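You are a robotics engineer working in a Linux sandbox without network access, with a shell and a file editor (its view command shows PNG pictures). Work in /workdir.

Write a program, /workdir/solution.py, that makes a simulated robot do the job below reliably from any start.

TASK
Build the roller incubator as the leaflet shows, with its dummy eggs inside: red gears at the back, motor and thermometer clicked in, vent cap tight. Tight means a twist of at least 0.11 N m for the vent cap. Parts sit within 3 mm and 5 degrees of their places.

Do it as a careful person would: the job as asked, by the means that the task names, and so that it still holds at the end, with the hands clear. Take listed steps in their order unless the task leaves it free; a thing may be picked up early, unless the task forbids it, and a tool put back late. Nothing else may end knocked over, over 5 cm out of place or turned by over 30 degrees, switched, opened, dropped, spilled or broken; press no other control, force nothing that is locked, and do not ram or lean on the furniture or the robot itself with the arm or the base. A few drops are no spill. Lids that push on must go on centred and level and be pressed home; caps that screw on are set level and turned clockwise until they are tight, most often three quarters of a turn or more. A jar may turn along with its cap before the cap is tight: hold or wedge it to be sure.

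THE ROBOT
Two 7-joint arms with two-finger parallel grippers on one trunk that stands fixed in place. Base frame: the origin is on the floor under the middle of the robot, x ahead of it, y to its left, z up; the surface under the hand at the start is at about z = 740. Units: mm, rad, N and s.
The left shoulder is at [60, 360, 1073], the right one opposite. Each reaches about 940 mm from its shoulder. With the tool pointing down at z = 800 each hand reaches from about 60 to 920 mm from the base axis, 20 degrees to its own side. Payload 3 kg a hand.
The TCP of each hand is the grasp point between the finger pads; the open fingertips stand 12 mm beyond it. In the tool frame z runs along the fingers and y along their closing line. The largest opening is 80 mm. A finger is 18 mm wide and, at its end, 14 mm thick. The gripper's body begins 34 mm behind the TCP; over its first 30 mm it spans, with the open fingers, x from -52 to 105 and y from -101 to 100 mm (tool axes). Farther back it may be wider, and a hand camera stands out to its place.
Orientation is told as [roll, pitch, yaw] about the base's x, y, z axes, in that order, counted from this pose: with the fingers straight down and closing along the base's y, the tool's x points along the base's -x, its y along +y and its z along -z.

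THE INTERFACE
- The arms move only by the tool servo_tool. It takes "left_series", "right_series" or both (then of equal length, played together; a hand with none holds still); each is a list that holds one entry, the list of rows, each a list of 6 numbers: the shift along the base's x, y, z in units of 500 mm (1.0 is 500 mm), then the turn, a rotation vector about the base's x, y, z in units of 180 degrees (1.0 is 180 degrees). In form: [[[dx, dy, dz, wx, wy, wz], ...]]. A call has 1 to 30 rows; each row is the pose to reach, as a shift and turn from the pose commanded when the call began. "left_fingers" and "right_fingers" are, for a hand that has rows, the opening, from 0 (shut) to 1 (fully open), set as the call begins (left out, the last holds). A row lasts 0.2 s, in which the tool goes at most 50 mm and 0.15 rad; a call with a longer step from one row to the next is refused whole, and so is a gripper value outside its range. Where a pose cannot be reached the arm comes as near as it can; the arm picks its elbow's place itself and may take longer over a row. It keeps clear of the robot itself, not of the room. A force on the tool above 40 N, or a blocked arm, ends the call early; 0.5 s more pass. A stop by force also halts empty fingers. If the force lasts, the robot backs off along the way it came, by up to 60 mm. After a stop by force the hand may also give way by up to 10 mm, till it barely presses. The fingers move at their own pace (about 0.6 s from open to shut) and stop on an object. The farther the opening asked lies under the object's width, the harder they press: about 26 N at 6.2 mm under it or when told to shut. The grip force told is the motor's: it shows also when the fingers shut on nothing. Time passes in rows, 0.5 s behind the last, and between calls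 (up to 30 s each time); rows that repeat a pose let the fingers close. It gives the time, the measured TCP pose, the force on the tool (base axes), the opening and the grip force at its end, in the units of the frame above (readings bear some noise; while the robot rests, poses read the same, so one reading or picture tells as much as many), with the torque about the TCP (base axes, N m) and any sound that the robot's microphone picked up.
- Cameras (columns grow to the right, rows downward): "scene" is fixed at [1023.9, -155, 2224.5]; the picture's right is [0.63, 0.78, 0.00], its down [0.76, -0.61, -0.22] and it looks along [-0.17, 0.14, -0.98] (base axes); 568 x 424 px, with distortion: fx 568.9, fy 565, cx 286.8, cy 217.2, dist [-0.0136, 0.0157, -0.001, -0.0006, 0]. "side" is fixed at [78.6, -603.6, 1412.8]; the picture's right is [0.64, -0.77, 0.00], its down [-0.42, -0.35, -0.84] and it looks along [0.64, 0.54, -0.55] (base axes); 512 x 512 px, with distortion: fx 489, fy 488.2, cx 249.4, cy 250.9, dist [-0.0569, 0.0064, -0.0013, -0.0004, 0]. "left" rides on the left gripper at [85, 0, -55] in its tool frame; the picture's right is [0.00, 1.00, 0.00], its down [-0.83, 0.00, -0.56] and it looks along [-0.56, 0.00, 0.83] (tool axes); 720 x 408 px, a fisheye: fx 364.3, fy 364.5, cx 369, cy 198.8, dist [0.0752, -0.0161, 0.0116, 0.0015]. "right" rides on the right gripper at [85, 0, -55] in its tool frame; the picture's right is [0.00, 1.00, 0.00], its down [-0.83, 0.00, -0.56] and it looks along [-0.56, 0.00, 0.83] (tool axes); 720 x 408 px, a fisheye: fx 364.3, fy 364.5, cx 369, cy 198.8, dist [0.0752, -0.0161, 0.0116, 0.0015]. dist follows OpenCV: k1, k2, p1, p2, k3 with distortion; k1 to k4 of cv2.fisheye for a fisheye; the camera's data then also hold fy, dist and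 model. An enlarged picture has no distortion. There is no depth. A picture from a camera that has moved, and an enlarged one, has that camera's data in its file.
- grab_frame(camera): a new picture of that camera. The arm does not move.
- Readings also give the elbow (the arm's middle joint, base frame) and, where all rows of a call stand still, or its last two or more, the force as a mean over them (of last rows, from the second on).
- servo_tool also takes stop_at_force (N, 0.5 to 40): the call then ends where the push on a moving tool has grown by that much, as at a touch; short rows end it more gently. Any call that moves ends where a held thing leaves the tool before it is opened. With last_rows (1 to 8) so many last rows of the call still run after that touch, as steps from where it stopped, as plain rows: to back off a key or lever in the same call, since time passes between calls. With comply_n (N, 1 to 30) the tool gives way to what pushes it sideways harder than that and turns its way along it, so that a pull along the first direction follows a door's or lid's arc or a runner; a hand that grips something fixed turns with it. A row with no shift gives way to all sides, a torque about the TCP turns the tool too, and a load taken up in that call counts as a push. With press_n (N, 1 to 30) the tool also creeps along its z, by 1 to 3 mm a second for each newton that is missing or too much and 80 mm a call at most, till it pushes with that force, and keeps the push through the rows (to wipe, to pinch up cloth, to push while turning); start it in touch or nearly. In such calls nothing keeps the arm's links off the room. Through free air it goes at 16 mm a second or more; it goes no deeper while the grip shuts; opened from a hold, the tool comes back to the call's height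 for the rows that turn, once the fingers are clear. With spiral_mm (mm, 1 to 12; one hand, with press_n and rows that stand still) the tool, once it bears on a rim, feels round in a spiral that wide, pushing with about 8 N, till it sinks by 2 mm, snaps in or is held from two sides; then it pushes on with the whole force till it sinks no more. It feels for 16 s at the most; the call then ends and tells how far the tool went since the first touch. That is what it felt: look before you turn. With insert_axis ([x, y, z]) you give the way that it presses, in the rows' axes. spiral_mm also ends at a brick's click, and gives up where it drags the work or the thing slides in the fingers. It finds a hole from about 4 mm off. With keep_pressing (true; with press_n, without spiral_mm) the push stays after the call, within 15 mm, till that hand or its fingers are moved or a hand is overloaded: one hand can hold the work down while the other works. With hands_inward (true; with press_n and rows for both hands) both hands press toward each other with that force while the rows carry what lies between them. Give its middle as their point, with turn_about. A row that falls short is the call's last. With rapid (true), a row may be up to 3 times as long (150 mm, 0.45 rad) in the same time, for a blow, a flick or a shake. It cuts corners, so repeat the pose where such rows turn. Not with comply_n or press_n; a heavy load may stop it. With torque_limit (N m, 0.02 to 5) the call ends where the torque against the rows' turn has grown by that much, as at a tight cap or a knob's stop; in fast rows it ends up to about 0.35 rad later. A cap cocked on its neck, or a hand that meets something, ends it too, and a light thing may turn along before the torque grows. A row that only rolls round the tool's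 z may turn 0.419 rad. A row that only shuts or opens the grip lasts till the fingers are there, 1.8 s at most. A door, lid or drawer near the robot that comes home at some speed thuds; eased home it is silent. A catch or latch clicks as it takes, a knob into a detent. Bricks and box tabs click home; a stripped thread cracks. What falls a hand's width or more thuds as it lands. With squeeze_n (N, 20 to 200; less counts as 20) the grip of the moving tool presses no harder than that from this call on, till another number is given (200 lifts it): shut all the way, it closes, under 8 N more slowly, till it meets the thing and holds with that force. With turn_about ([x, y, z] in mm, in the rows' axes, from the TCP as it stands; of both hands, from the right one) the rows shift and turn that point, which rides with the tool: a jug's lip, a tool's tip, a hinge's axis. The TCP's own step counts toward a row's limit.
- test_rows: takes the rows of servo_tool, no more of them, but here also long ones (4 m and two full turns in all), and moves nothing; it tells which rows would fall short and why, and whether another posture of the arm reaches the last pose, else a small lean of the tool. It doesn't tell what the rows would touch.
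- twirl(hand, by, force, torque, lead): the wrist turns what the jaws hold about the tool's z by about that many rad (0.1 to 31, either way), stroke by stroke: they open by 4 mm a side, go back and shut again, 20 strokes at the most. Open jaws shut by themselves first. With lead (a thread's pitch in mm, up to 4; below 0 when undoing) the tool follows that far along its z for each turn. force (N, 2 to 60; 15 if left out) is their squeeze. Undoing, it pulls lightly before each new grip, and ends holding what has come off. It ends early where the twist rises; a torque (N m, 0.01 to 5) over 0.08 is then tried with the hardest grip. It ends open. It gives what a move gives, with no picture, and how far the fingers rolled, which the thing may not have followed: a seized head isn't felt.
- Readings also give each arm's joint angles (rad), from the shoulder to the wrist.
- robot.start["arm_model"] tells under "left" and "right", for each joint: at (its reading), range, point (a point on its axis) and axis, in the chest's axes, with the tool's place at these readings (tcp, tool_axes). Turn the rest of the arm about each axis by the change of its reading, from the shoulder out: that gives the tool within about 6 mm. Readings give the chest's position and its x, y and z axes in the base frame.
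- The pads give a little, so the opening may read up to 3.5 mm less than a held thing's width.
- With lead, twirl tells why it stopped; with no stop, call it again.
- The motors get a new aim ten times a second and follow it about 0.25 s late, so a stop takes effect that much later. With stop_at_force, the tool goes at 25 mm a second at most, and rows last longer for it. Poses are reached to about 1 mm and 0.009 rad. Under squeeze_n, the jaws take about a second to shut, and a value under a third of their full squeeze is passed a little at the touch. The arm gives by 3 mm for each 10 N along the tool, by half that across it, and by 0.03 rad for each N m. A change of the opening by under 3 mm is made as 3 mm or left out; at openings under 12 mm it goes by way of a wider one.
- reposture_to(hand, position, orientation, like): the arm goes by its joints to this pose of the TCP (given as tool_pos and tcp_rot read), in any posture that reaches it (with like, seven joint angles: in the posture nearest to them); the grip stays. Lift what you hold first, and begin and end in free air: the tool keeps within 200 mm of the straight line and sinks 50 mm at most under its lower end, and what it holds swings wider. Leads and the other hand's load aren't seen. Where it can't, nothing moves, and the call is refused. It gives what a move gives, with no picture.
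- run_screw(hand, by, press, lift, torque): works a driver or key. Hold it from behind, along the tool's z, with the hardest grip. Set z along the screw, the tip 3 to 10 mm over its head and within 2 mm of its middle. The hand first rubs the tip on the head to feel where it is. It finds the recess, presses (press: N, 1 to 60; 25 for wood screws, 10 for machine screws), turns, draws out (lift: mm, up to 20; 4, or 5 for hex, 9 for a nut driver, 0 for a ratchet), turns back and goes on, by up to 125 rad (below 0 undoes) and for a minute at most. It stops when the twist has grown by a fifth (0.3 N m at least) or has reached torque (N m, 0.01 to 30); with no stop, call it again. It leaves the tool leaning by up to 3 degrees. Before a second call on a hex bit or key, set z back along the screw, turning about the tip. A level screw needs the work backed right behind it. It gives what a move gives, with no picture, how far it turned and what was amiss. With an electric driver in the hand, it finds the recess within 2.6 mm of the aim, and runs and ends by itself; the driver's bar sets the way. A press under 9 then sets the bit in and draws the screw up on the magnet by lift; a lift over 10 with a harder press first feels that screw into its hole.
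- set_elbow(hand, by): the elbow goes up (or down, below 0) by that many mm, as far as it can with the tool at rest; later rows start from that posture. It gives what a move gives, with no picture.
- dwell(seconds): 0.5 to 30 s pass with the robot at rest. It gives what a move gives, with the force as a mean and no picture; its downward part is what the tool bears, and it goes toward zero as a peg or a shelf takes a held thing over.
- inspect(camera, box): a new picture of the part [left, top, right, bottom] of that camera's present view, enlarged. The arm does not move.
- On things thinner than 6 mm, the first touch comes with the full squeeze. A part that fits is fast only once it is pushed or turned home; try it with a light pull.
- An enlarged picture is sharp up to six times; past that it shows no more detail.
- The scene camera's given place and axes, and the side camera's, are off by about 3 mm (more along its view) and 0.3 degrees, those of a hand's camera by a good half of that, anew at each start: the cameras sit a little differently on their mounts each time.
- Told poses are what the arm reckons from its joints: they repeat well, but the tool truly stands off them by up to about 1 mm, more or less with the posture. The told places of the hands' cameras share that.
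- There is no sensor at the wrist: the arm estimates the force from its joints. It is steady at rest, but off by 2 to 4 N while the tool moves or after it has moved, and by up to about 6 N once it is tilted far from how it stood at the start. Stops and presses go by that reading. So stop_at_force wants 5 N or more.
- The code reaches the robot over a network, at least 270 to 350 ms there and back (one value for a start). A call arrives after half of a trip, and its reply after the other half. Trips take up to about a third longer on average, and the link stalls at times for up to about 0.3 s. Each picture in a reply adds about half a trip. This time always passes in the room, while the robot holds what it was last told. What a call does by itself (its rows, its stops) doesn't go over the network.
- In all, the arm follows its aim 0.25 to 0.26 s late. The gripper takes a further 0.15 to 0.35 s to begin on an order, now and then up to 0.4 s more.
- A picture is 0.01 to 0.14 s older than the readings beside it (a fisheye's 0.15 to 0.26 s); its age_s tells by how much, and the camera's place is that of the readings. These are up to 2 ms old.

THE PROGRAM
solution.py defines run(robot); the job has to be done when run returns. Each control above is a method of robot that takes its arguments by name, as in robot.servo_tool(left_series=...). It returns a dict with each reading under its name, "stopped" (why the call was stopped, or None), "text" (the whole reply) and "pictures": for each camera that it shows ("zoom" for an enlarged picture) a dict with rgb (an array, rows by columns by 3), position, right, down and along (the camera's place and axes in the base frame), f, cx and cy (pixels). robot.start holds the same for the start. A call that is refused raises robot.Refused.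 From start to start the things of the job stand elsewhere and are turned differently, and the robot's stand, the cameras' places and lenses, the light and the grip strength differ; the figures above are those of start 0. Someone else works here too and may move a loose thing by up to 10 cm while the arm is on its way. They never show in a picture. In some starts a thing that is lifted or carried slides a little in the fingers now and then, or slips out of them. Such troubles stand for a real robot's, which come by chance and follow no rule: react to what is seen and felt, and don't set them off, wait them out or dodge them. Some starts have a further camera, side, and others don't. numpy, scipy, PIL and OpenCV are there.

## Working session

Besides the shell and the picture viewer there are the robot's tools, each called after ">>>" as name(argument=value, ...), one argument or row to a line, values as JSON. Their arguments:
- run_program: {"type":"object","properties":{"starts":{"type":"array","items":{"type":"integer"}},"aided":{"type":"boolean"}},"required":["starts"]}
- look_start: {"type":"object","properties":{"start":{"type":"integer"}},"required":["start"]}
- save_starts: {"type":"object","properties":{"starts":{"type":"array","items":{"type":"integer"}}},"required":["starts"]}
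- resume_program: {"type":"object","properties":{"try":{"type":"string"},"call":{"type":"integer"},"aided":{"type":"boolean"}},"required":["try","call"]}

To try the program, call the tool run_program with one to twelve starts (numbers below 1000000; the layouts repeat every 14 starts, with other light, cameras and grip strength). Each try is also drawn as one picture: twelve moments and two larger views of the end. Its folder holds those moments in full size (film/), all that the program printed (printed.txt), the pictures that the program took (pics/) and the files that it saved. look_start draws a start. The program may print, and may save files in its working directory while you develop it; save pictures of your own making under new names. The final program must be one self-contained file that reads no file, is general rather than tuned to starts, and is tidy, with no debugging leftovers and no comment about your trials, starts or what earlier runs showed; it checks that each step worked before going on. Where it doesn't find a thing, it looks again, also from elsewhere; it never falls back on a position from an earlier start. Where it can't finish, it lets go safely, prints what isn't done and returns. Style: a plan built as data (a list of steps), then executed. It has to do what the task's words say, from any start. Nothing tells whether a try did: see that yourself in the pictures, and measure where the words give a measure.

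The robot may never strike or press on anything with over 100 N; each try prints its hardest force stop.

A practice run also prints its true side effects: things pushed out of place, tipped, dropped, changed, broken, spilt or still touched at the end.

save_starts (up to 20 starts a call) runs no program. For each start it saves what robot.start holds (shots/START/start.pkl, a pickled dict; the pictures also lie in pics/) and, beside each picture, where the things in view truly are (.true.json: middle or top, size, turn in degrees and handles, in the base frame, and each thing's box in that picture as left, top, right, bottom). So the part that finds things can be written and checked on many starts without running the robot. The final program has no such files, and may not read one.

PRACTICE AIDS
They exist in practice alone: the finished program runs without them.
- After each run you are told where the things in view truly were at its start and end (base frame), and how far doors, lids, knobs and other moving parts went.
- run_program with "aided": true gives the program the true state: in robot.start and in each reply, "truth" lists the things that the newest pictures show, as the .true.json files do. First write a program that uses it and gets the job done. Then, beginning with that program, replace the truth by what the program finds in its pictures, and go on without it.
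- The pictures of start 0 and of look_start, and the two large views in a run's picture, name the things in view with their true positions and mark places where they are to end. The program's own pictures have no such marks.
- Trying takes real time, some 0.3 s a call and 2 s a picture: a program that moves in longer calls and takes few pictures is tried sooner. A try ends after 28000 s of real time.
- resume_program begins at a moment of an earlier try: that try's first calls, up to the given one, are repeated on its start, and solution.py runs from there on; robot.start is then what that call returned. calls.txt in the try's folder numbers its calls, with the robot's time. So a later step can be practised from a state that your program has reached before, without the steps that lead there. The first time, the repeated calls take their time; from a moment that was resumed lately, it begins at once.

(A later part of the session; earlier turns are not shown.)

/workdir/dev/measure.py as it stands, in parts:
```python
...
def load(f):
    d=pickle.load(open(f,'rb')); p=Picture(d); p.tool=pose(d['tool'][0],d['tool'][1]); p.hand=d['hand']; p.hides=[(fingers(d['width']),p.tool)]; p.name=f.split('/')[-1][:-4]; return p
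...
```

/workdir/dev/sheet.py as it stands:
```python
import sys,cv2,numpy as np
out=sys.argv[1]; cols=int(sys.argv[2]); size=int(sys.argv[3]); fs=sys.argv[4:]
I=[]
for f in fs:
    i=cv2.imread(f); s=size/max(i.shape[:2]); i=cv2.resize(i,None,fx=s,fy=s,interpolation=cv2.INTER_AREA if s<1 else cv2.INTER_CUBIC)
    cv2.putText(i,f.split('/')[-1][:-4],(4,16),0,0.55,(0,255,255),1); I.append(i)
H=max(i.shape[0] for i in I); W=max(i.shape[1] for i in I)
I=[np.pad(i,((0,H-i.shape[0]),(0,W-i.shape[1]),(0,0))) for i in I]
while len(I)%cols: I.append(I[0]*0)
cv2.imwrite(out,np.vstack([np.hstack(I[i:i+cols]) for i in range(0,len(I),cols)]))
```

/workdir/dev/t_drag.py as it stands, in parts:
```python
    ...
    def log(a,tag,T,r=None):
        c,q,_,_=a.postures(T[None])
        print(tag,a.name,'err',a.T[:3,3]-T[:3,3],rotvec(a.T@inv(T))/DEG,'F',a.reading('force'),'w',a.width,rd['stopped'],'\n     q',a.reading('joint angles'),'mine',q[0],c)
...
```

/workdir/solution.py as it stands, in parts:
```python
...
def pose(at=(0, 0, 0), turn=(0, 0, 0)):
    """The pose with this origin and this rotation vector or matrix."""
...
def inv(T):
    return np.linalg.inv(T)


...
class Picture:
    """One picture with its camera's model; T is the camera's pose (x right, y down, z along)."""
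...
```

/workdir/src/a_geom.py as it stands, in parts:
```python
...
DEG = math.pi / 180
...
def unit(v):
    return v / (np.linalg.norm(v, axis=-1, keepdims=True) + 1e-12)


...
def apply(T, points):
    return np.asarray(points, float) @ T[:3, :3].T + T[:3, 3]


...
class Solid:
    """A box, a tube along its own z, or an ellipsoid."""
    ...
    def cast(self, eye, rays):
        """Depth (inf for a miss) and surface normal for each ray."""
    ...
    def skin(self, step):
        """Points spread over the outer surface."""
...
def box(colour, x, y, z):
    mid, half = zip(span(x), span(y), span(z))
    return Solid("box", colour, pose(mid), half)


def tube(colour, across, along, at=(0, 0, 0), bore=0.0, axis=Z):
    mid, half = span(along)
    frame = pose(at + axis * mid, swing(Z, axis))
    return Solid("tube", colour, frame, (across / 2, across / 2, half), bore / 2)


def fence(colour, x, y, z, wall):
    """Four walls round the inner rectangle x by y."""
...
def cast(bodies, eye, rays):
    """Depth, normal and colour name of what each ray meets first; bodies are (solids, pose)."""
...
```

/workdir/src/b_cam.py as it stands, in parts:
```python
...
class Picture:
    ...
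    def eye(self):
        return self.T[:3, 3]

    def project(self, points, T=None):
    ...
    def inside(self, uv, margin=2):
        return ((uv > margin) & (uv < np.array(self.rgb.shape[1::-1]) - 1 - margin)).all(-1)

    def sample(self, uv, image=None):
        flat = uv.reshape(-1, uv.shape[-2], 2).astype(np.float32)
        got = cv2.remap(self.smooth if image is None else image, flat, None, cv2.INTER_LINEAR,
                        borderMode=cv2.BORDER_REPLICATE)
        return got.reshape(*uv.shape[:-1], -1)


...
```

```bash
cd /workdir; head -32 runs/009_start3/printed.txt | cut -c1-200 | grep -v '^  *q'; head -6 runs/009_start3/printed.txt | cut -c1-200; cat runs/009_start3/calls.txt | tr '\n' ';'
```

```text
survey left err [-0.5 -0.3 -0.4] [-0.22 -0.02  0.23] F [-1.   1.6  0. ] w 0.0 None 
['stopped', 'text', 'taken', 'truth', 'pictures']
survey right err [-0.2  0.1 -0.8] [-0.11 -0.02 -0.26] F [-0.5 -1.6  0.3] w 0.0 None 
['stopped', 'text', 'taken', 'truth', 'pictures']
acc left err [ 0.  -0.3  0.3] [ 0.39  0.37 -0.06] F [ 0.3 -1.1  0.7] w 0.0 None 
acc left err [0.3 0.4 0.4] [-0.26 -0.17 -0.17] F [ 0.5 -0.7  0.7] w 0.0 None 
acc left err [-0.2 -0.2  0.2] [ 0.12  0.26 -0.06] F [ 0.4  1.  -0.4] w 0.0 None 
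acc left err [-0.6 -0.4 -0.5] [ 0.06 -0.28 -0.11] F [-1.2 -0.2 -0.1] w 0.0 None 
acc left err [ 0.6  0.4 -0.4] [-0.3   0.05  0.34] F [-0.5 -1.   0.1] w 0.0 None 
acc left err [0.  0.2 0.3] [ 0.43 -0.09 -0.17] F [-1.1  0.6 -1.2] w 0.0 None 
acc left err [ 0.2 -0.1 -0.1] [-0.3   0.06 -0.17] F [-0.7 -1.5  1.5] w 0.0 None 
acc left err [-0.5 -0.4  0.5] [ 0.14 -0.09  0.11] F [-0.1 -0.1 -0.4] w 0.0 None 
acc left err [ 0.4  0.7 -0.8] [ 0.14 -0.09  0.23] F [-0.2 -1.7 -0.3] w 0.0 None 
acc left err [-0.2 -0.1  0.3] [-0.17  0.26 -0.23] F [-1.4  0.4 -0.2] w 0.0 None 
acc left err [-0.2 -0.2  0.5] [ 0.08 -0.1   0.11] F [0.5 0.2 0.6] w 0.0 None 
acc left err [-0.3 -0.2 -0.7] [ 0.08 -0.1   0.11] F [0.  0.8 0.5] w 0.0 None 
over right err [ 0.2   0.4  -0.14] [-0.17  0.23  0.3 ] F [ 0.1 -0.3 -0.6] w 0.0 None 
survey left err [-0.5 -0.3 -0.4] [-0.22 -0.02  0.23] F [-1.   1.6  0. ] w 0.0 None 
     q [0.11 0.21 0.02 1.57 0.03 1.61 0.13] mine [ 0.58  0.24 -0.51  1.56  0.13  1.62  0.05] [0.]
['stopped', 'text', 'taken', 'truth', 'pictures']
survey right err [-0.2  0.1 -0.8] [-0.11 -0.02 -0.26] F [-0.5 -1.6  0.3] w 0.0 None 
     q [0.07 0.21 0.07 1.57 0.02 1.61 0.14] mine [ 0.57  0.24 -0.51  1.56  0.13  1.62  0.05] [0.]
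['stopped', 'text', 'taken', 'truth', 'pictures']
1 1.5 s servo_tool;2 1.9 s grab_frame;3 3.8 s servo_tool;4 4.1 s grab_frame;5 6.9 s servo_tool;6 8.2 s servo_tool;7 9.4 s servo_tool;8 11.0 s servo_tool;9 12.2 s servo_tool;10 13.5 s servo_tool;11 14.7 s servo_tool;12 16.0 s servo_tool;13 17.2 s servo_tool;14 18.5 s servo_tool;15 19.7 s servo_tool;16 21.0 s servo_tool;17 24.4 s servo_tool;18 26.3 s servo_tool;19 29.0 s servo_tool;20 30.5 s servo_tool;21 33.9 s servo_tool;22 34.2 s grab_frame;23 38.2 s servo_tool;24 40.2 s servo_tool;25 42.8 s servo_tool;26 44.2 s servo_tool;27 47.3 s servo_tool;28 47.6 s grab_frame;29 51.0 s servo_tool;30 52.9 s servo_tool;31 54.9 s servo_tool;32 56.4 s servo_tool;33 59.2 s servo_tool;34 59.5 s grab_frame;35 60.0 s test_rows;
```

View /workdir/runs/009_start3/film.png

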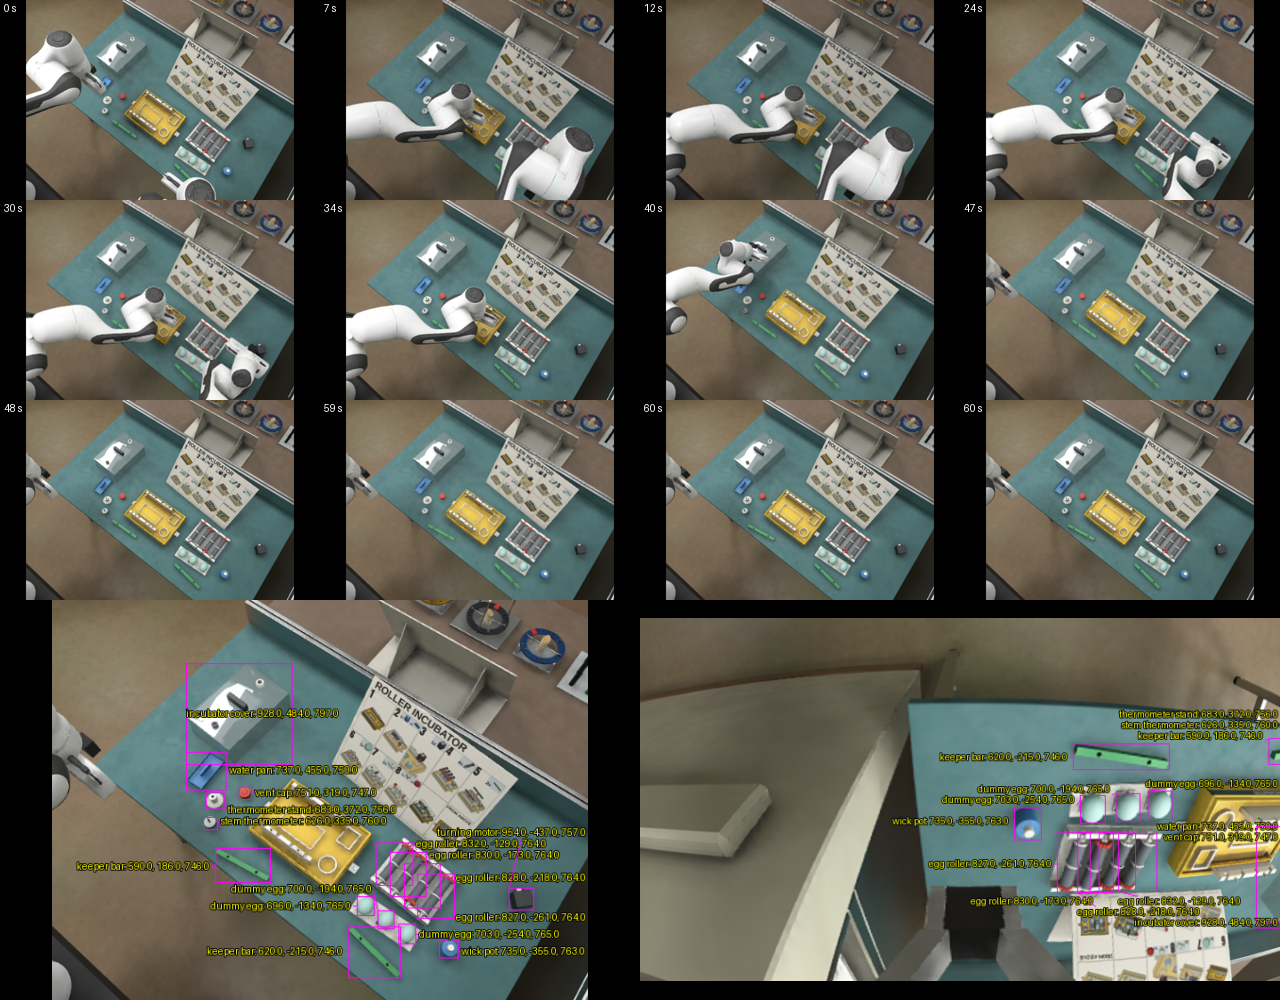

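```bash
cd /workdir; python3 - <<'E'
exec(open('/workdir/solution.py').read())
import glob
for h in('left','right'):
    rows=[]
    for f in sorted(glob.glob('runs/00[567]_start12/*.pkl')):
        d=pickle.load(open(f,'rb'))
        if d.get('hand')!=h: continue
        p=Picture(d); T=pose(*d['tool']); M=inv(T)@p.told
        rows.append(np.r_[M[:3,3],M[:3,2]*57.3, M[:3,0]*57.3]); 
    rows=np.array(rows); print(h,len(rows)); print(rows[:12]); print(rows.mean(0),rows.std(0))
print({k:v for k,v in d.items() if k!='rgb'})
E
```

```text
left 56
[[ 84.83   0.22 -55.23 -32.31  -0.04  47.32  -0.09  57.3   -0.02]
 [ 84.83   0.22 -55.23 -32.31  -0.04  47.32  -0.09  57.3   -0.02]
 [ 84.82  -0.09 -55.51 -32.1    0.08  47.46  -0.04  57.3   -0.12]
 [ 84.87   0.21 -55.25 -32.2   -0.01  47.4   -0.01  57.3    0.  ]
 [ 84.4    0.6  -55.4  -32.08   0.01  47.48  -0.06  57.3   -0.06]
 [ 84.87   0.06 -55.36 -32.25   0.11  47.36   0.06  57.3   -0.09]
 [ 85.2    0.28 -55.17 -32.22  -0.01  47.39   0.09  57.3    0.07]
 [ 85.27   1.08 -55.4  -32.32  -0.05  47.31  -0.1   57.3   -0.01]
 [ 85.01   0.33 -55.23 -32.29  -0.14  47.34  -0.06  57.3    0.13]
 [ 84.83   0.22 -55.23 -32.31  -0.04  47.32  -0.09  57.3   -0.02]
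 [ 84.83   0.22 -55.23 -32.31  -0.04  47.32  -0.09  57.3   -0.02]
 [ 84.83   0.22 -55.23 -32.31  -0.04  47.32  -0.09  57.3   -0.02]]
[ 84.81   0.24 -55.3  -32.21   0.01  47.39  -0.04  57.3   -0.03] [0.19 0.23 0.16 0.07 0.06 0.05 0.06 0.   0.05]
right 22
[[ 83.96  -0.65 -54.75 -32.26   0.14  47.36   0.06  57.3   -0.13]
 [ 83.67   0.19 -55.77 -32.18   0.02  47.41  -0.05  57.3   -0.06]
 [ 83.94   0.18 -55.16 -32.29   0.02  47.34  -0.04  57.3   -0.05]
 [ 84.11   0.06 -55.01 -32.18   0.04  47.41   0.02  57.3   -0.03]
 [ 83.9   -0.63 -55.34 -32.16   0.06  47.42   0.01  57.3   -0.07]
 [ 84.43  -0.31 -54.97 -32.27  -0.03  47.35  -0.09  57.3   -0.03]
 [ 84.1   -0.35 -55.09 -32.2    0.05  47.4    0.03  57.3   -0.04]
 [ 83.9   -0.25 -54.69 -32.15   0.12  47.43   0.04  57.3   -0.12]
 [ 83.85  -0.15 -54.95 -32.26   0.05  47.36  -0.05  57.3   -0.1 ]
 [ 84.1   -0.15 -54.73 -32.2   -0.    47.4   -0.    57.3    0.  ]
 [ 83.98  -0.49 -54.5  -32.15   0.08  47.43   0.06  57.3   -0.06]
 [ 84.1    0.17 -54.9  -32.22  -0.08  47.39  -0.11  57.3    0.02]]
[ 84.08  -0.1  -54.99 -32.23   0.02  47.37  -0.02  57.3   -0.04] [0.16 0.25 0.26 0.05 0.05 0.03 0.04 0.   0.04]
{'position': array([713.2,  44.2, 977.6]), 'right': array([0.71, 0.71, 0.  ]), 'down': array([ 0.58, -0.59,  0.57]), 'along': array([ 0.4 , -0.4 , -0.82]), 'f': 2356.1, 'cx': 359.9, 'cy': 325.7, 'age_s': 0.177, 'tool': (array([773. , -16. , 922.7]), array([[-0.71,  0.71,  0.  ],
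       [ 0.71,  0.71, -0.  ],
       [-0.  ,  0.  , -1.  ]])), 'hand': 'left', 'q': [0.44, 1.255, 0.173, 0.442, -0.166, 1.445, -0.272], 'width': 80.0}
```

```bash
cd /workdir; python3 dev/sheet.py /tmp/s.png 2 900 runs/009_start3/pics/002_left.png runs/009_start3/pics/004_right.png shots/18/pics/000_left.png shots/18/pics/000_right.png shots/21/pics/000_left.png shots/23/pics/000_right.png; ls runs/009_start3/pics
```

```text
000_left.json
000_left.png
000_right.json
000_right.png
000_scene.json
000_scene.png
000_side.json
000_side.png
002_left.json
002_left.png
004_right.json
004_right.png
027_scene.json
027_scene.png
035_scene.json
035_scene.png
043_scene.json
043_scene.png
```

View /tmp/s.png

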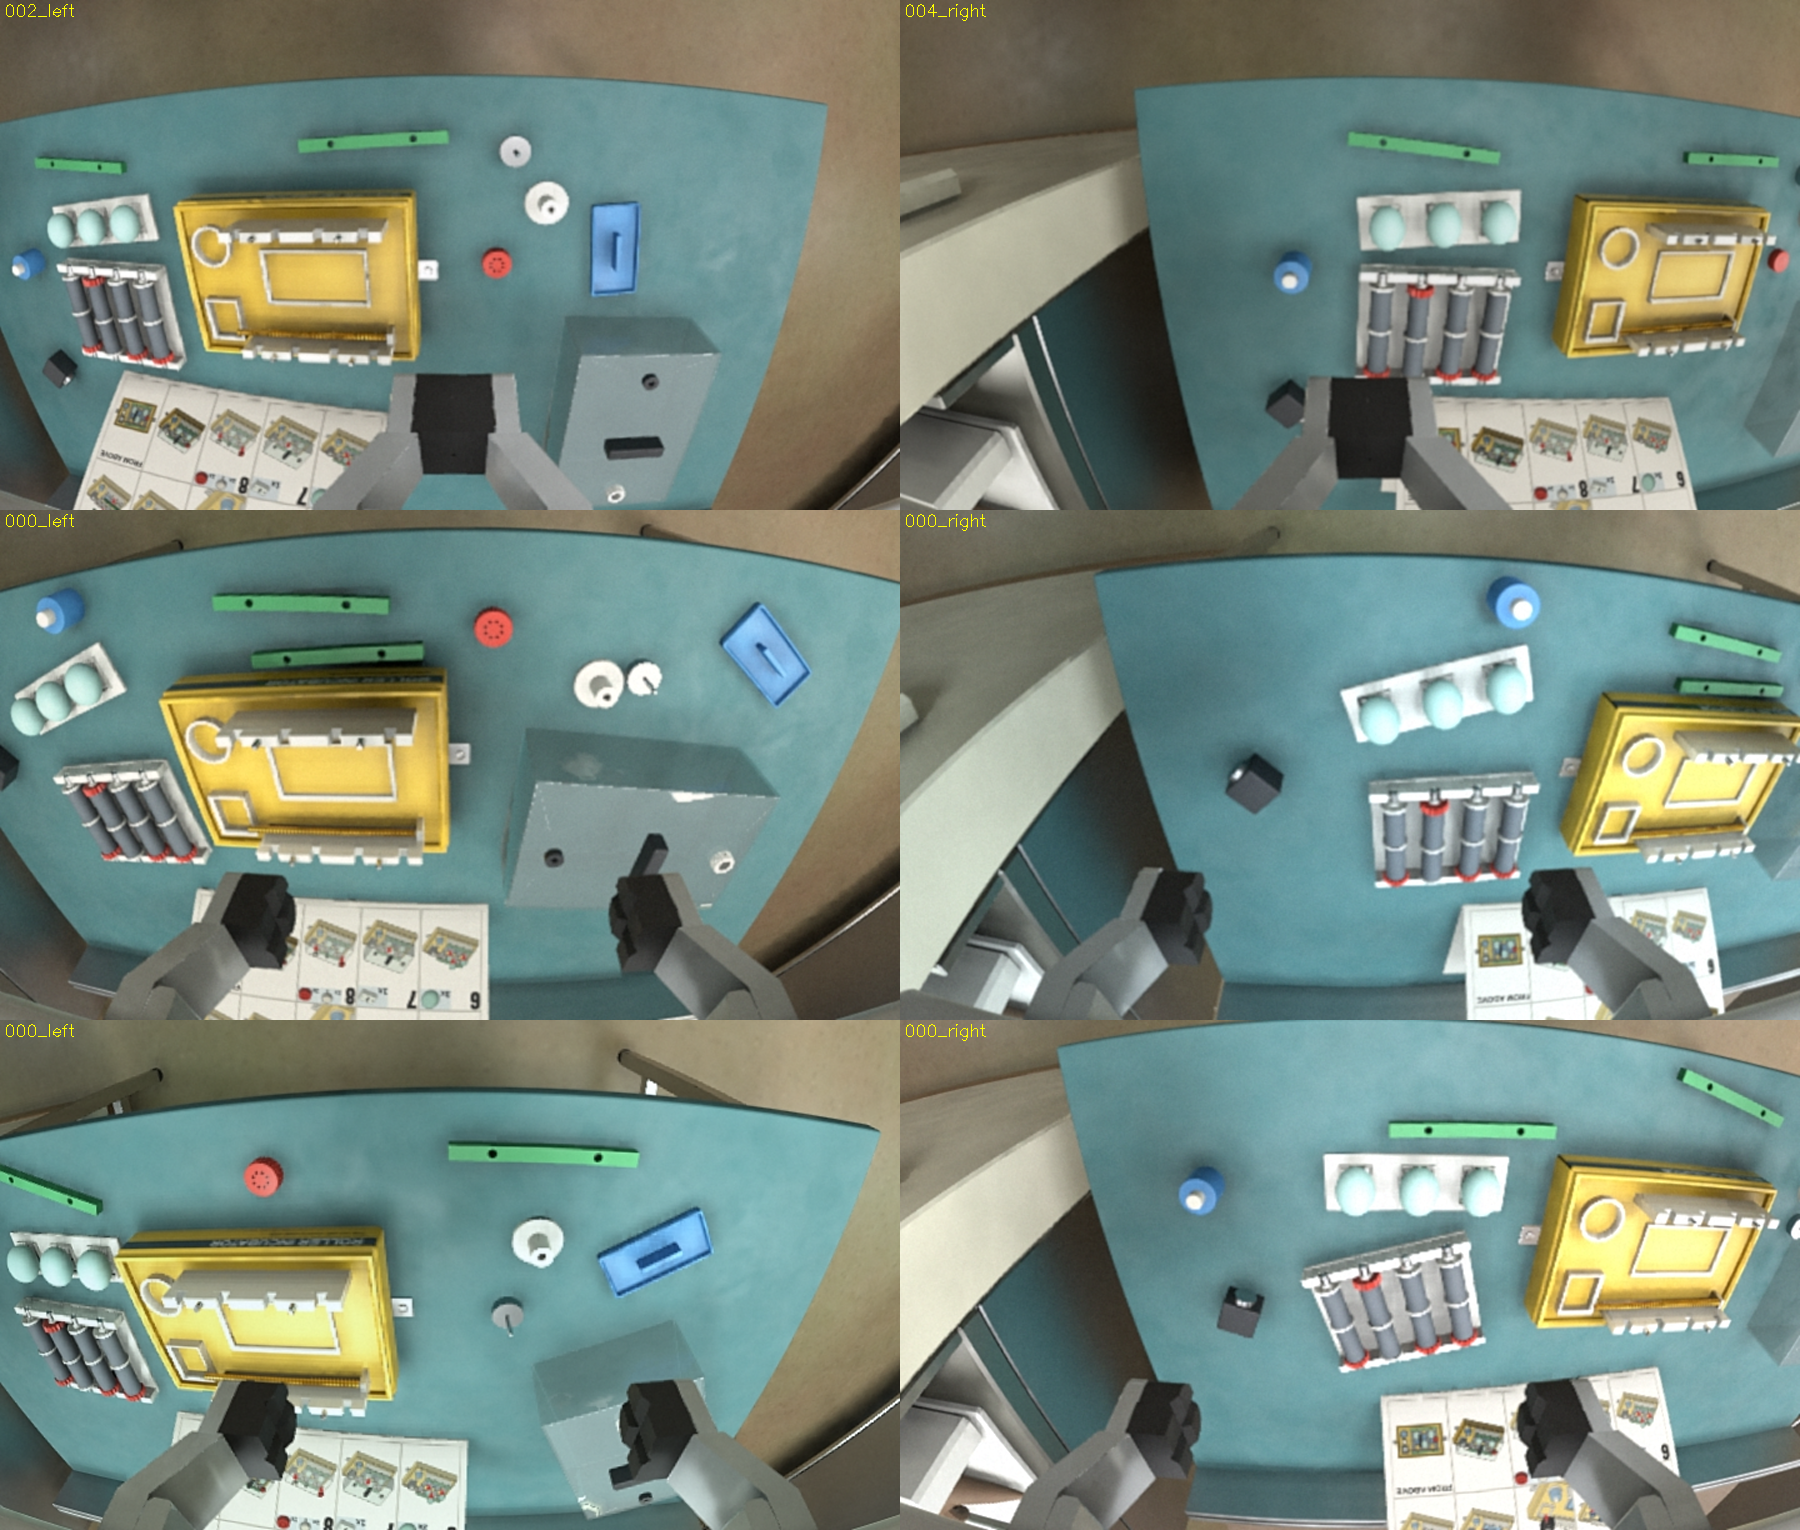

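```bash
cd /workdir; ls runs/006_start12/*.png runs/005_start12/*.png | tr '\n' ' '; python3 dev/sheet.py /tmp/s.png 4 450 runs/006_start12/fing*.png runs/005_start12/motor[012].png runs/006_start12/pan[01].png runs/006_start12/therm[01].png
```

```text
runs/005_start12/bar0.png runs/005_start12/bar1.png runs/005_start12/base0.png runs/005_start12/base1.png runs/005_start12/base2.png runs/005_start12/base3.png runs/005_start12/base4.png runs/005_start12/base5.png runs/005_start12/base6.png runs/005_start12/cap0.png runs/005_start12/cap1.png runs/005_start12/cover0.png runs/005_start12/cover1.png runs/005_start12/egg0.png runs/005_start12/egg1.png runs/005_start12/egg2.png runs/005_start12/film.png runs/005_start12/motor0.png runs/005_start12/motor1.png runs/005_start12/motor2.png runs/005_start12/pan0.png runs/005_start12/pan1.png runs/005_start12/pot0.png runs/005_start12/pot1.png runs/005_start12/pot2.png runs/005_start12/roll0.png runs/005_start12/roll1.png runs/005_start12/roll2.png runs/005_start12/stand0.png runs/005_start12/stand1.png runs/005_start12/therm0.png runs/005_start12/therm1.png runs/006_start12/above.png runs/006_start12/bar0.png runs/006_start12/bar1.png runs/006_start12/bar2.png runs/006_start12/cap0.png runs/006_start12/cap1.png runs/006_start12/cap2.png runs/006_start12/cover0.png runs/006_start12/cover1.png runs/006_start12/cover2.png runs/006_start12/film.png runs/006_start12/fing0.png runs/006_start12/fing1.png runs/006_start12/fing2.png runs/006_start12/fing3.png runs/006_start12/fing4.png runs/006_start12/grommet0.png runs/006_start12/grommet1.png runs/006_start12/grommet2.png runs/006_start12/hand0.png runs/006_start12/hand1.png runs/006_start12/hand2.png runs/006_start12/handle0.png runs/006_start12/handle1.png runs/006_start12/handle2.png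 runs/006_start12/leaf.png runs/006_start12/neck0.png runs/006_start12/neck1.png runs/006_start12/neck2.png runs/006_start12/own0.png runs/006_start12/own40.png runs/006_start12/pan0.png runs/006_start12/pan1.png runs/006_start12/pan2.png runs/006_start12/stand0.png runs/006_start12/stand1.png runs/006_start12/stand2.png runs/006_start12/therm0.png runs/006_start12/therm1.png runs/006_start12/therm2.png 
```

View /tmp/s.png

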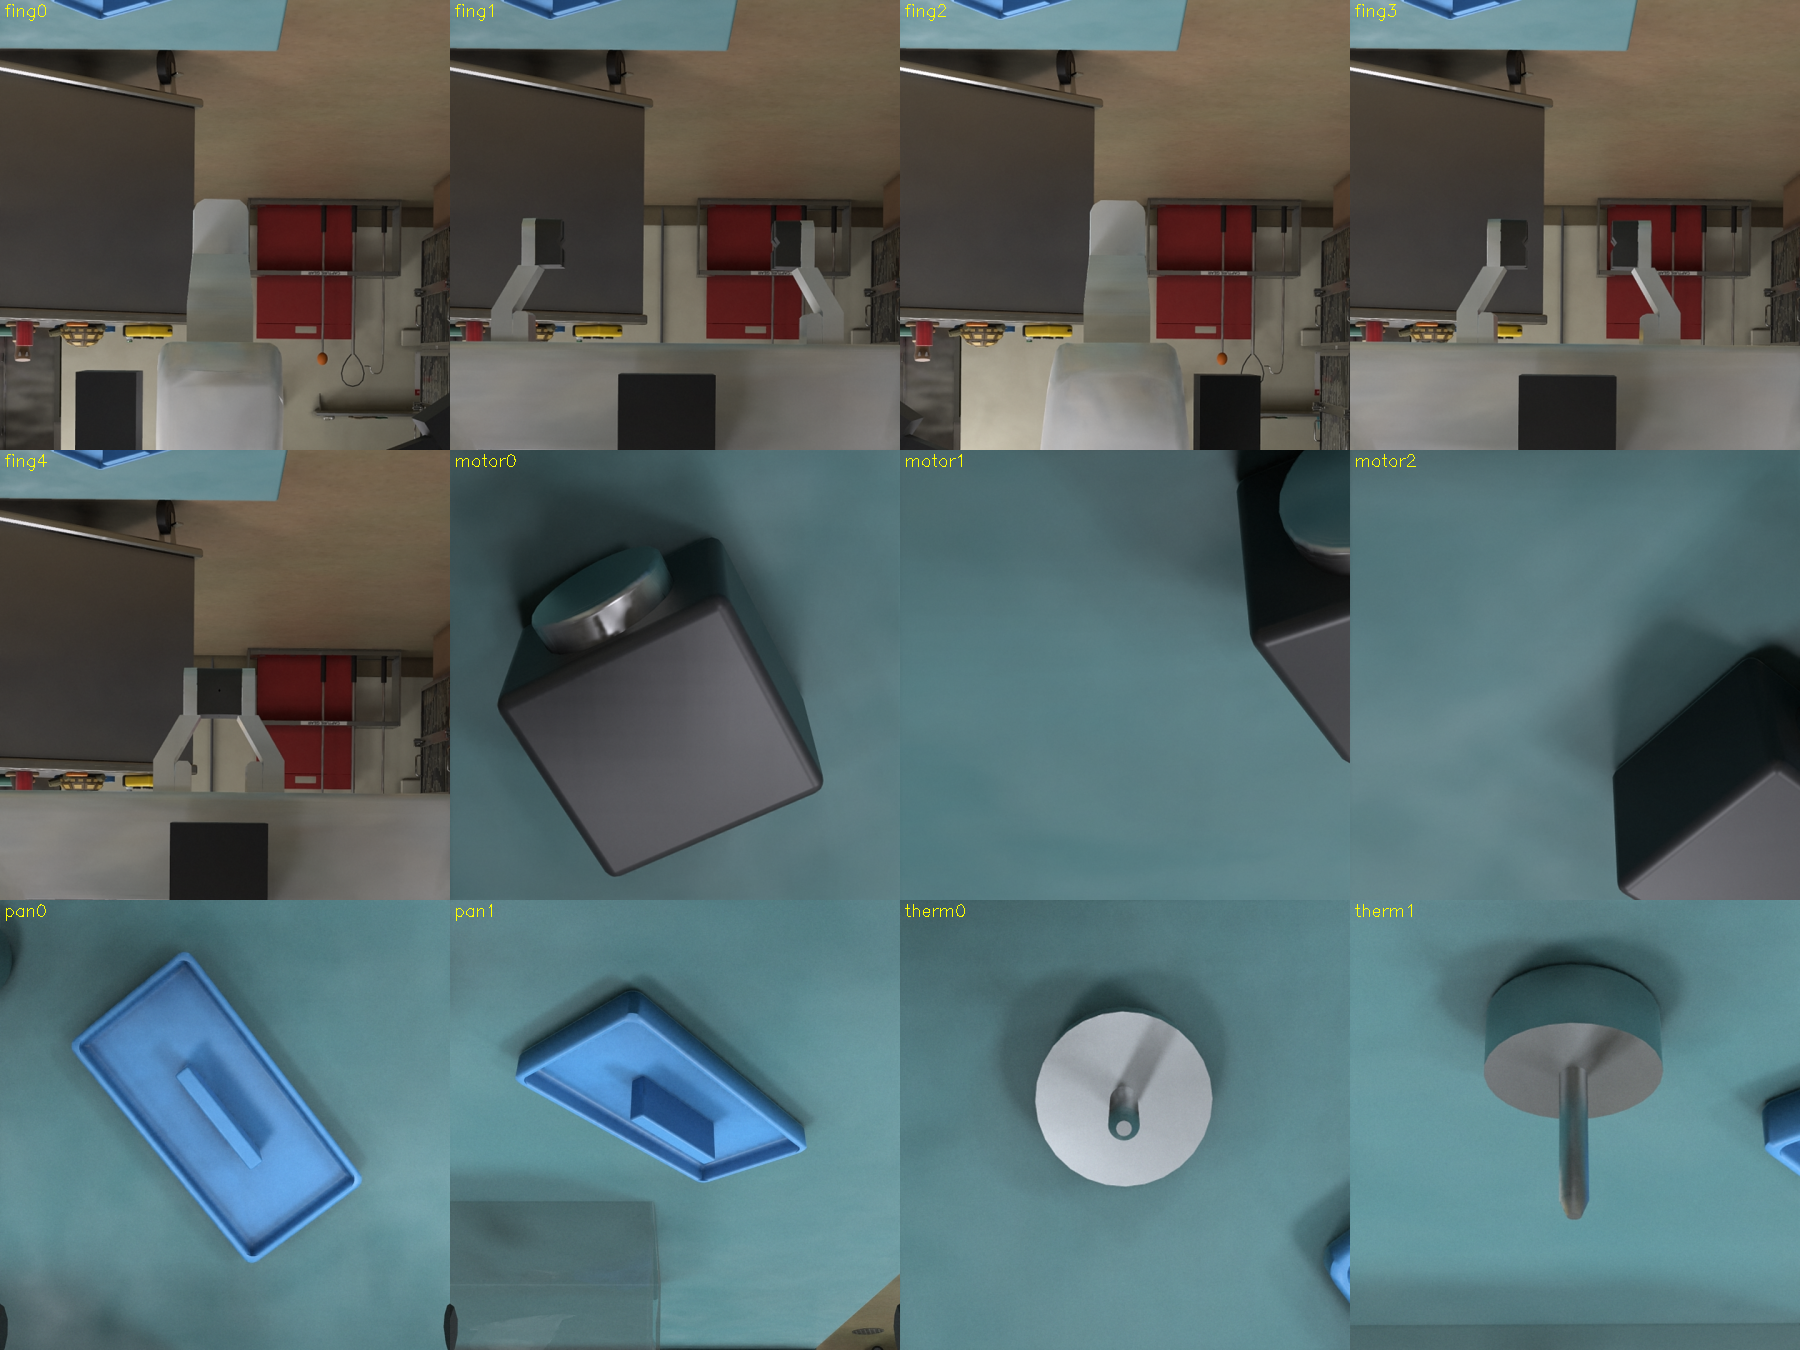

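```bash
cd /workdir; cat > src/d_parts.py <<'E'


# ---------------------------------------------------------------- the kit

TABLE = 740.0
HALF_TURN = [np.eye(4), pose(turn=Z * math.pi)]
ANY_TURN = [pose(turn=Z * a * DEG) for a in range(0, 360, 15)]
SLOTS = (-40.0, 4.0, 48.0, 92.0)

Grip = namedtuple("Grip", "T width cost")
Kind = namedtuple("Kind", "name solids rests turns grips", defaults=(HALF_TURN, ()))


def lying(height, turn=(0, 0, 0), middle=0.0):
    """A way to rest on the table: turned like this, with the point `middle` of its z axis at this height."""
    return pose(Z * height, turn) @ pose(-Z * middle)


def grips(width, points, leans, closing=Y, up=Z, cost=0.0):
    """Grips at these points of a part, coming from `up` leaned about the closing line, the camera on either side."""
    found = []
    for point in points:
        for lean in leans:
            z = apply(pose(turn=closing * lean * DEG), -up)
            for y in (closing, -closing):
                found.append(Grip(pose(point, np.array([np.cross(y, z), y, z]).T), width, cost))
    return found


def block_grips(width, middle, closing, up, half_up, half_side, leans):
    """Grips round a block, each aimed at its middle and just inside its faces."""
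    found = []
    for lean in leans:
        out = apply(pose(turn=closing * lean * DEG), up)
        face = min(half_up / (abs(math.cos(lean * DEG)) + 1e-9), half_side / (abs(math.sin(lean * DEG)) + 1e-9))
        found += grips(width, [middle + out * (face - 7.5)], [lean], closing, up)
    return found


def base_solids():
    solids = [box("yellow", 190, 270, (0, 40)), *fence("yellow", 172, 252, (40, 50), 6),
              *fence("white", (-36.6, 20.6), (-29.6, 81.6), (40, 45), 4.5),
              *fence("white", (22.65, 67.35), (-109.35, -74.65), (40, 51.5), 4.5),
              tube("white", 48.2, (40, 50), (-45, -92, 0), bore=41.5),
              tube("brass", 7, (-75, 103), (55, 0, 60), axis=Y), box("white", (49, 63), (103, 109), (40, 67))]
    ends = [-58, *np.add.outer(SLOTS, [-4.65, 4.65]).ravel(), 110]
    for s in (-1, 1):
        x = (63 * s, 73 * s)
        solids += [box("white", x, (-58, 110), (40, 74)), box("white", 22, (135 * s, 157 * s), (0, 3))]
        solids += [box("white", x, ends[i:i + 2], (74, 85)) for i in range(0, 10, 2)]
        solids += [tube("steel", 6, (85, 94), (68 * s, y, 0)) for y in (-18, 70)]
    return solids


def rack_solids():
    ends = [-90, *np.add.outer([-66, -22, 22, 66], [-4.65, 4.65]).ravel(), 90]
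    solids = [box("white", 146, 179, (0, 6))]
    for x in ((-73, -63), (63, 73)):
        solids += [box("white", x, 180, (6, 20))] + [box("white", x, ends[i:i + 2], (20, 26)) for i in range(0, 10, 2)]
    return solids


LEANS = (0, 10, -10, 20, -20, 30, -30, 40, -40)
TIPPING = (0, 10, 20, 30, 35, 40, 50, 55, 60, 70, 80, 90, 100, 110, 120, 130)

BASE = Kind("base", base_solids(), [np.eye(4)], [np.eye(4)])
RACK = Kind("roller rack", rack_solids(), [np.eye(4)])
CRADLE = Kind("egg cradle", [box("white", 60, 180, (0, 6)),
                             *[w for y in (-60, 0, 60) for w in fence("white", 36, (y - 14.5, y + 14.5), (6, 12), 3)]],
              [np.eye(4)])
STAND = Kind("thermometer stand", [tube("white", 48, (0, 5.5)), tube("white", 20, (5.5, 32), bore=7)], [np.eye(4)], ANY_TURN)
POT = Kind("wick pot", [tube("blue", 38, (0, 34)), tube("white", 16, (34, 46))],
           [np.eye(4), lying(19, X * 90 * DEG, 17)], ANY_TURN,
           block_grips(38, Z * 17, Y, Z, 19, 19, (*TIPPING, 45)))
PAN = Kind("water pan", [box("blue", 56, 110, (0, 2.7)), *fence("blue", 51, 105, (2.7, 9), 2.5), box("blue", 6, 43, (2.7, 21))],
           [np.eye(4)], HALF_TURN, grips(6, [Z * 19.5], (0, 10, 20, 30, 40), X))
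MOTOR = Kind("turning motor", [box("black", 44, 34, (0, 42)), tube("steel", 25, (42, 48))],
             [lying(17, X * 90 * DEG, 21), np.eye(4), lying(22, Y * 90 * DEG, 21)], HALF_TURN,
             block_grips(44, Z * 21, X, Z, 21, 17, TIPPING) + block_grips(34, Z * 21, Y, Z, 21, 22, TIPPING)
             + block_grips(48, Z * 23, Z, Y, 14, 14, LEANS))
ROLLER = Kind("egg roller", [tube(colour, across, along, axis=X) for colour, across, along in (
    ("grey", 24, (-56, 51)), ("white", 29, (-59, -56)), ("white", 29, (-5.5, -2.5)), ("red", 29.5, (51, 59)),
    ("white", 12, 124), ("steel", 8, 146))], [lying(14.7)], [np.eye(4)],
    [grip for x in (11, -19, 32, -36) for grip in grips(24, [(x, 0, 2.5)], LEANS, cost=abs(x) / 60)])
BAR = Kind("keeper bar", [box("green", 13, 160, (0, 12)), *[tube("black", 7.3, (11, 12.02), (0, y, 0)) for y in (-44, 44)]],
           [np.eye(4)], HALF_TURN,
           [grip for y in (0, 44) for grip in grips(13, [(0, y, 16.2)], LEANS, X, cost=y / 60)])
EGG = Kind("dummy egg", [Solid("ball", "egg", np.eye(4), (24, 19, 19))], [lying(19)], HALF_TURN,
           grips(38, [Z * 4.5], (0, 5)) + grips(38, [Z * 6.3], (10, 20, 30, 40)))
COVER = Kind("incubator cover", [box("clear", 170, 250, (0, 90)), box("black", 70, 16, (90, 114)),
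                                 tube("white", 23, (90, 100), (0, 92, 0), bore=14),
                                 tube("black", 18, (90, 98), (0, -92, 0), bore=6)], [np.eye(4)], [np.eye(4)],
             grips(16, [Z * 107], LEANS) + grips(16, [(x, 0, 107) for x in (-15, 15)], LEANS, cost=1.5)
             + grips(70, [Z * 107], LEANS, X, cost=1.5))
THERMOMETER = Kind("stem thermometer", [tube("steel", 32, (0, 13)), tube("steel", 5, (-28, 0))],
                   [lying(13, X * math.pi), lying(16, X * 90 * DEG, 6.5)], ANY_TURN,
                   grips(32, [Z * 10], (0, 10, 20, 30)) + grips(5, [Z * -18], (180, 165, 150)) + grips(5, [Z * -16], (90, 110)))
CAP = Kind("vent cap", [tube("red", 32.5, (0, 15))], [np.eye(4)], ANY_TURN,
           grips(32.5, [Z * 14.5], (0,)) + grips(32.5, [Z * 17], (15, 30, 40, 45)))
E
cat > dev/tr.py <<'E'
import json,pickle,glob,time,sys
exec(''.join(open(f).read() for f in sorted(glob.glob('/workdir/src/[a-f]*.py'))))
np.set_printoptions(precision=2,suppress=True,linewidth=200)
def true_things(t):
    out=[]
    for o in t:
        c=np.array(o['centre'],float); y=o['yaw']*DEG; n=o['name']; tl=o.get('tilt',0); g=np.r_[c[:2],TABLE]
        if 'pan' in n: out.append((PAN,pose(g,Z*(y+math.pi/2))))
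        if 'pot' in n: out.append((POT,pose(g)))
        if 'bar' in n: out.append((BAR,pose(g,Z*(y+math.pi/2))))
        if 'dummy' in n: out.append((EGG,pose(c,Z*(y+math.pi/2))))
        if 'roller' in n and 'rack' not in n: out.append((ROLLER,pose(c,Z*(y+math.pi/2))))
        if 'cover' in n: out.append((COVER,pose(g,Z*(y+math.pi/2))))
        if 'motor' in n: out.append((MOTOR,pose(g,Z*(y+math.pi/2))@lying(17,X*90*DEG,24)))
        if 'vent cap' in n: out.append((CAP,pose(g)))
        if 'stem' in n and tl>170: out.append((THERMOMETER,pose(g)@THERMOMETER.rests[0]))
        if 'stand' in n: out.append((STAND,pose(g)))
    return out
def truth(s):
    seen={}
    for f in glob.glob(f'/workdir/shots/{s%14}/pics/*.true.json')+glob.glob(f'/workdir/shots/{s%14+14}/pics/*.true.json'):
        t=json.load(open(f)); t=t if isinstance(t,list) else t['things']
        for o in t: seen[(o['name'],tuple(np.round(np.array(o['centre'])/4)))]=o
    out=[]
    for o in seen.values():
        if not any(q['name']==o['name'] and np.linalg.norm(np.subtract(q['centre'],o['centre']))<8 for q in out): out.append(o)
    return out
E
cat > /tmp/col.py <<'E'
exec(open('/workdir/dev/tr.py').read())
from collections import defaultdict
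S=defaultdict(list); tabs=[]
for s in range(28):
    d=pickle.load(open(f'shots/{s}/start.pkl','rb'))
    th=true_things(truth(s))
    for h in('left','right','scene'):
        p=Picture(d['pictures'][h])
        g=np.stack(np.meshgrid(np.arange(570,930,10),np.arange(-520,560,10),[TABLE]),-1).reshape(-1,3)
        uv=p.project(g); uv=uv[p.inside(uv)]; c=p.sample(uv[None])[0]
        teal=(c[:,1]>c[:,0]*1.15)&(c[:,2]>c[:,0]*1.15); t=np.median(c[teal],0); tabs.append(t)
        if h=='scene': continue
        S['table'].append(np.log((c[teal]+8)/(t+8)))
        for k,T in th:
            pts=np.vstack([x.skin(3) for x in k.solids]); w=apply(T,pts); uv=p.project(w)
            ok=p.inside(uv)&(uv[:,1]<270); w=w[ok]
            if not len(w): continue
            R=[cast([(k.solids,T)],p.eye,unit(w+o-p.eye)) for o in (0*X,X*3,-X*3,Y*3,-Y*3)]
            same=np.all([r[2]==R[0][2] for r in R],0)
            c=p.sample(p.project(w)[None])[0]
            for col in set(R[0][2]):
                for up in(0,1):
                    m=same&(R[0][2]==col)&((np.abs(R[0][1][:,2])>.6)==up)
                    if col and m.sum()>2: S[f'{col} {k.name[-6:]} up{up}'].append(np.median(np.log((c[m]+8)/(t+8)),0)[None])
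tabs=np.array(tabs); print('table',np.percentile(tabs,[0,10,50,90,100],axis=0))
print(np.percentile(np.log(tabs[:,[0,2]]/tabs[:,[1]]),[0,10,50,90,100],axis=0).T)
for k in sorted(S):
    a=np.vstack(S[k]); f=np.stack([a[:,0]-a[:,1],a[:,2]-a[:,1],a[:,1]],1)
    print(f'{k:22s}',len(a),*[np.percentile(f[:,i],[3,50,97]) for i in range(3)])
E
python3 /tmp/col.py
```

```text
table [[ 69.67 102.29  99.83]
 [ 80.67 114.1  116.21]
 [ 95.51 134.78 135.03]
 [117.67 161.66 163.84]
 [141.52 194.17 197.81]]
[[-0.41 -0.38 -0.34 -0.3  -0.23]
 [-0.07 -0.02  0.01  0.05  0.09]]
black  cover up0       14 [0.13 0.2  0.26] [-0.02  0.01  0.04] [-1.13 -0.94 -0.54]
black  cover up1       7 [0.22 0.28 0.29] [-0.    0.01  0.03] [-0.54 -0.45 -0.02]
black  motor up0       41 [0.02 0.13 0.19] [0.   0.01 0.04] [-1.43 -1.12 -0.7 ]
black  motor up1       36 [0.21 0.27 0.29] [-0.    0.01  0.02] [-0.71 -0.53 -0.33]
black er bar up1       24 [-0.58 -0.37 -0.15] [-0.55 -0.42 -0.3 ] [-0.53 -0.11  0.17]
blue ck pot up0        42 [-0.31 -0.27 -0.18] [0.23 0.3  0.32] [-0.67 -0.48 -0.2 ]
blue ck pot up1        37 [-0.16 -0.12 -0.02] [0.18 0.26 0.28] [-0.08  0.05  0.27]
blue er pan up0        31 [-0.26 -0.19 -0.03] [0.18 0.31 0.36] [-0.39 -0.19  0.13]
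blue er pan up1        31 [-0.11 -0.07  0.03] [0.17 0.24 0.27] [-0.01  0.2   0.26]
clear  cover up0       54 [0.03 0.07 0.09] [-0.03 -0.01  0.01] [-0.23 -0.15 -0.05]
clear  cover up1       24 [0.16 0.19 0.21] [-0.01  0.    0.01] [0.06 0.15 0.26]
egg my egg up0         167 [0.07 0.1  0.15] [-0.06 -0.05 -0.03] [0.06 0.25 0.41]
egg my egg up1         163 [0.12 0.18 0.28] [-0.05 -0.03  0.02] [0.35 0.5  0.6 ]
green er bar up0       97 [-0.49 -0.3  -0.06] [-0.43 -0.34 -0.18] [-0.65 -0.34  0.2 ]
green er bar up1       110 [-0.28 -0.2  -0.03] [-0.38 -0.33 -0.24] [0.08 0.27 0.4 ]
grey roller up0        142 [0.23 0.26 0.38] [-0.01  0.03  0.05] [-0.66 -0.32 -0.07]
grey roller up1        168 [0.22 0.25 0.31] [0.01 0.04 0.05] [-0.18 -0.    0.07]
red nt cap up0         42 [0.32 1.01 1.23] [-0.26 -0.11 -0.04] [-1.31 -0.87  0.12]
red nt cap up1         45 [0.5  0.95 1.13] [-0.13 -0.08 -0.04] [-0.38 -0.25  0.1 ]
red roller up0         56 [0.26 0.85 1.08] [-0.1  -0.04  0.02] [-0.67 -0.35  0.21]
red roller up1         48 [0.26 0.79 1.09] [-0.1  -0.05  0.01] [-0.5  -0.15  0.39]
steel  motor up0       21 [-0.13 -0.04  0.2 ] [-0.01  0.01  0.06] [-0.68 -0.52 -0.25]
steel  motor up1       23 [0.14 0.27 0.3 ] [-0.01 -0.    0.02] [-0.37 -0.03  0.16]
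steel ometer up0       31 [0.05 0.23 0.3 ] [-0.02  0.    0.01] [-0.34 -0.06  0.23]
steel ometer up1       31 [0.27 0.29 0.34] [-0.04 -0.    0.01] [0.   0.4  0.59]
steel roller up0       157 [0.19 0.3  0.34] [-0.05 -0.02  0.  ] [-0.27  0.25  0.46]
steel roller up1       196 [0.26 0.3  0.35] [-0.04 -0.02  0.  ] [-0.02  0.24  0.44]
table                  111030 [-0.14  0.01  0.14] [-0.1   0.    0.05] [-0.43  0.    0.23]
white  cover up0       2 [0.3 0.3 0.3] [-0.02 -0.01 -0.  ] [0.33 0.38 0.42]
white  cover up1       2 [0.27 0.29 0.3 ] [-0.01 -0.    0.01] [0.26 0.38 0.49]
white  stand up0       33 [0.25 0.29 0.32] [-0.06 -0.04 -0.01] [0.11 0.19 0.33]
white  stand up1       33 [0.26 0.3  0.33] [-0.03 -0.02  0.01] [0.32 0.48 0.59]
white ck pot up0       35 [0.15 0.26 0.31] [-0.03 -0.    0.1 ] [-0.07  0.11  0.44]
white ck pot up1       34 [0.24 0.29 0.35] [-0.06 -0.03 -0.  ] [0.33 0.51 0.59]
white roller up0       197 [0.27 0.3  1.03] [-0.12 -0.04 -0.01] [-0.7   0.11  0.31]
white roller up1       191 [0.27 0.3  0.85] [-0.08 -0.04 -0.01] [-0.51  0.16  0.32]
```

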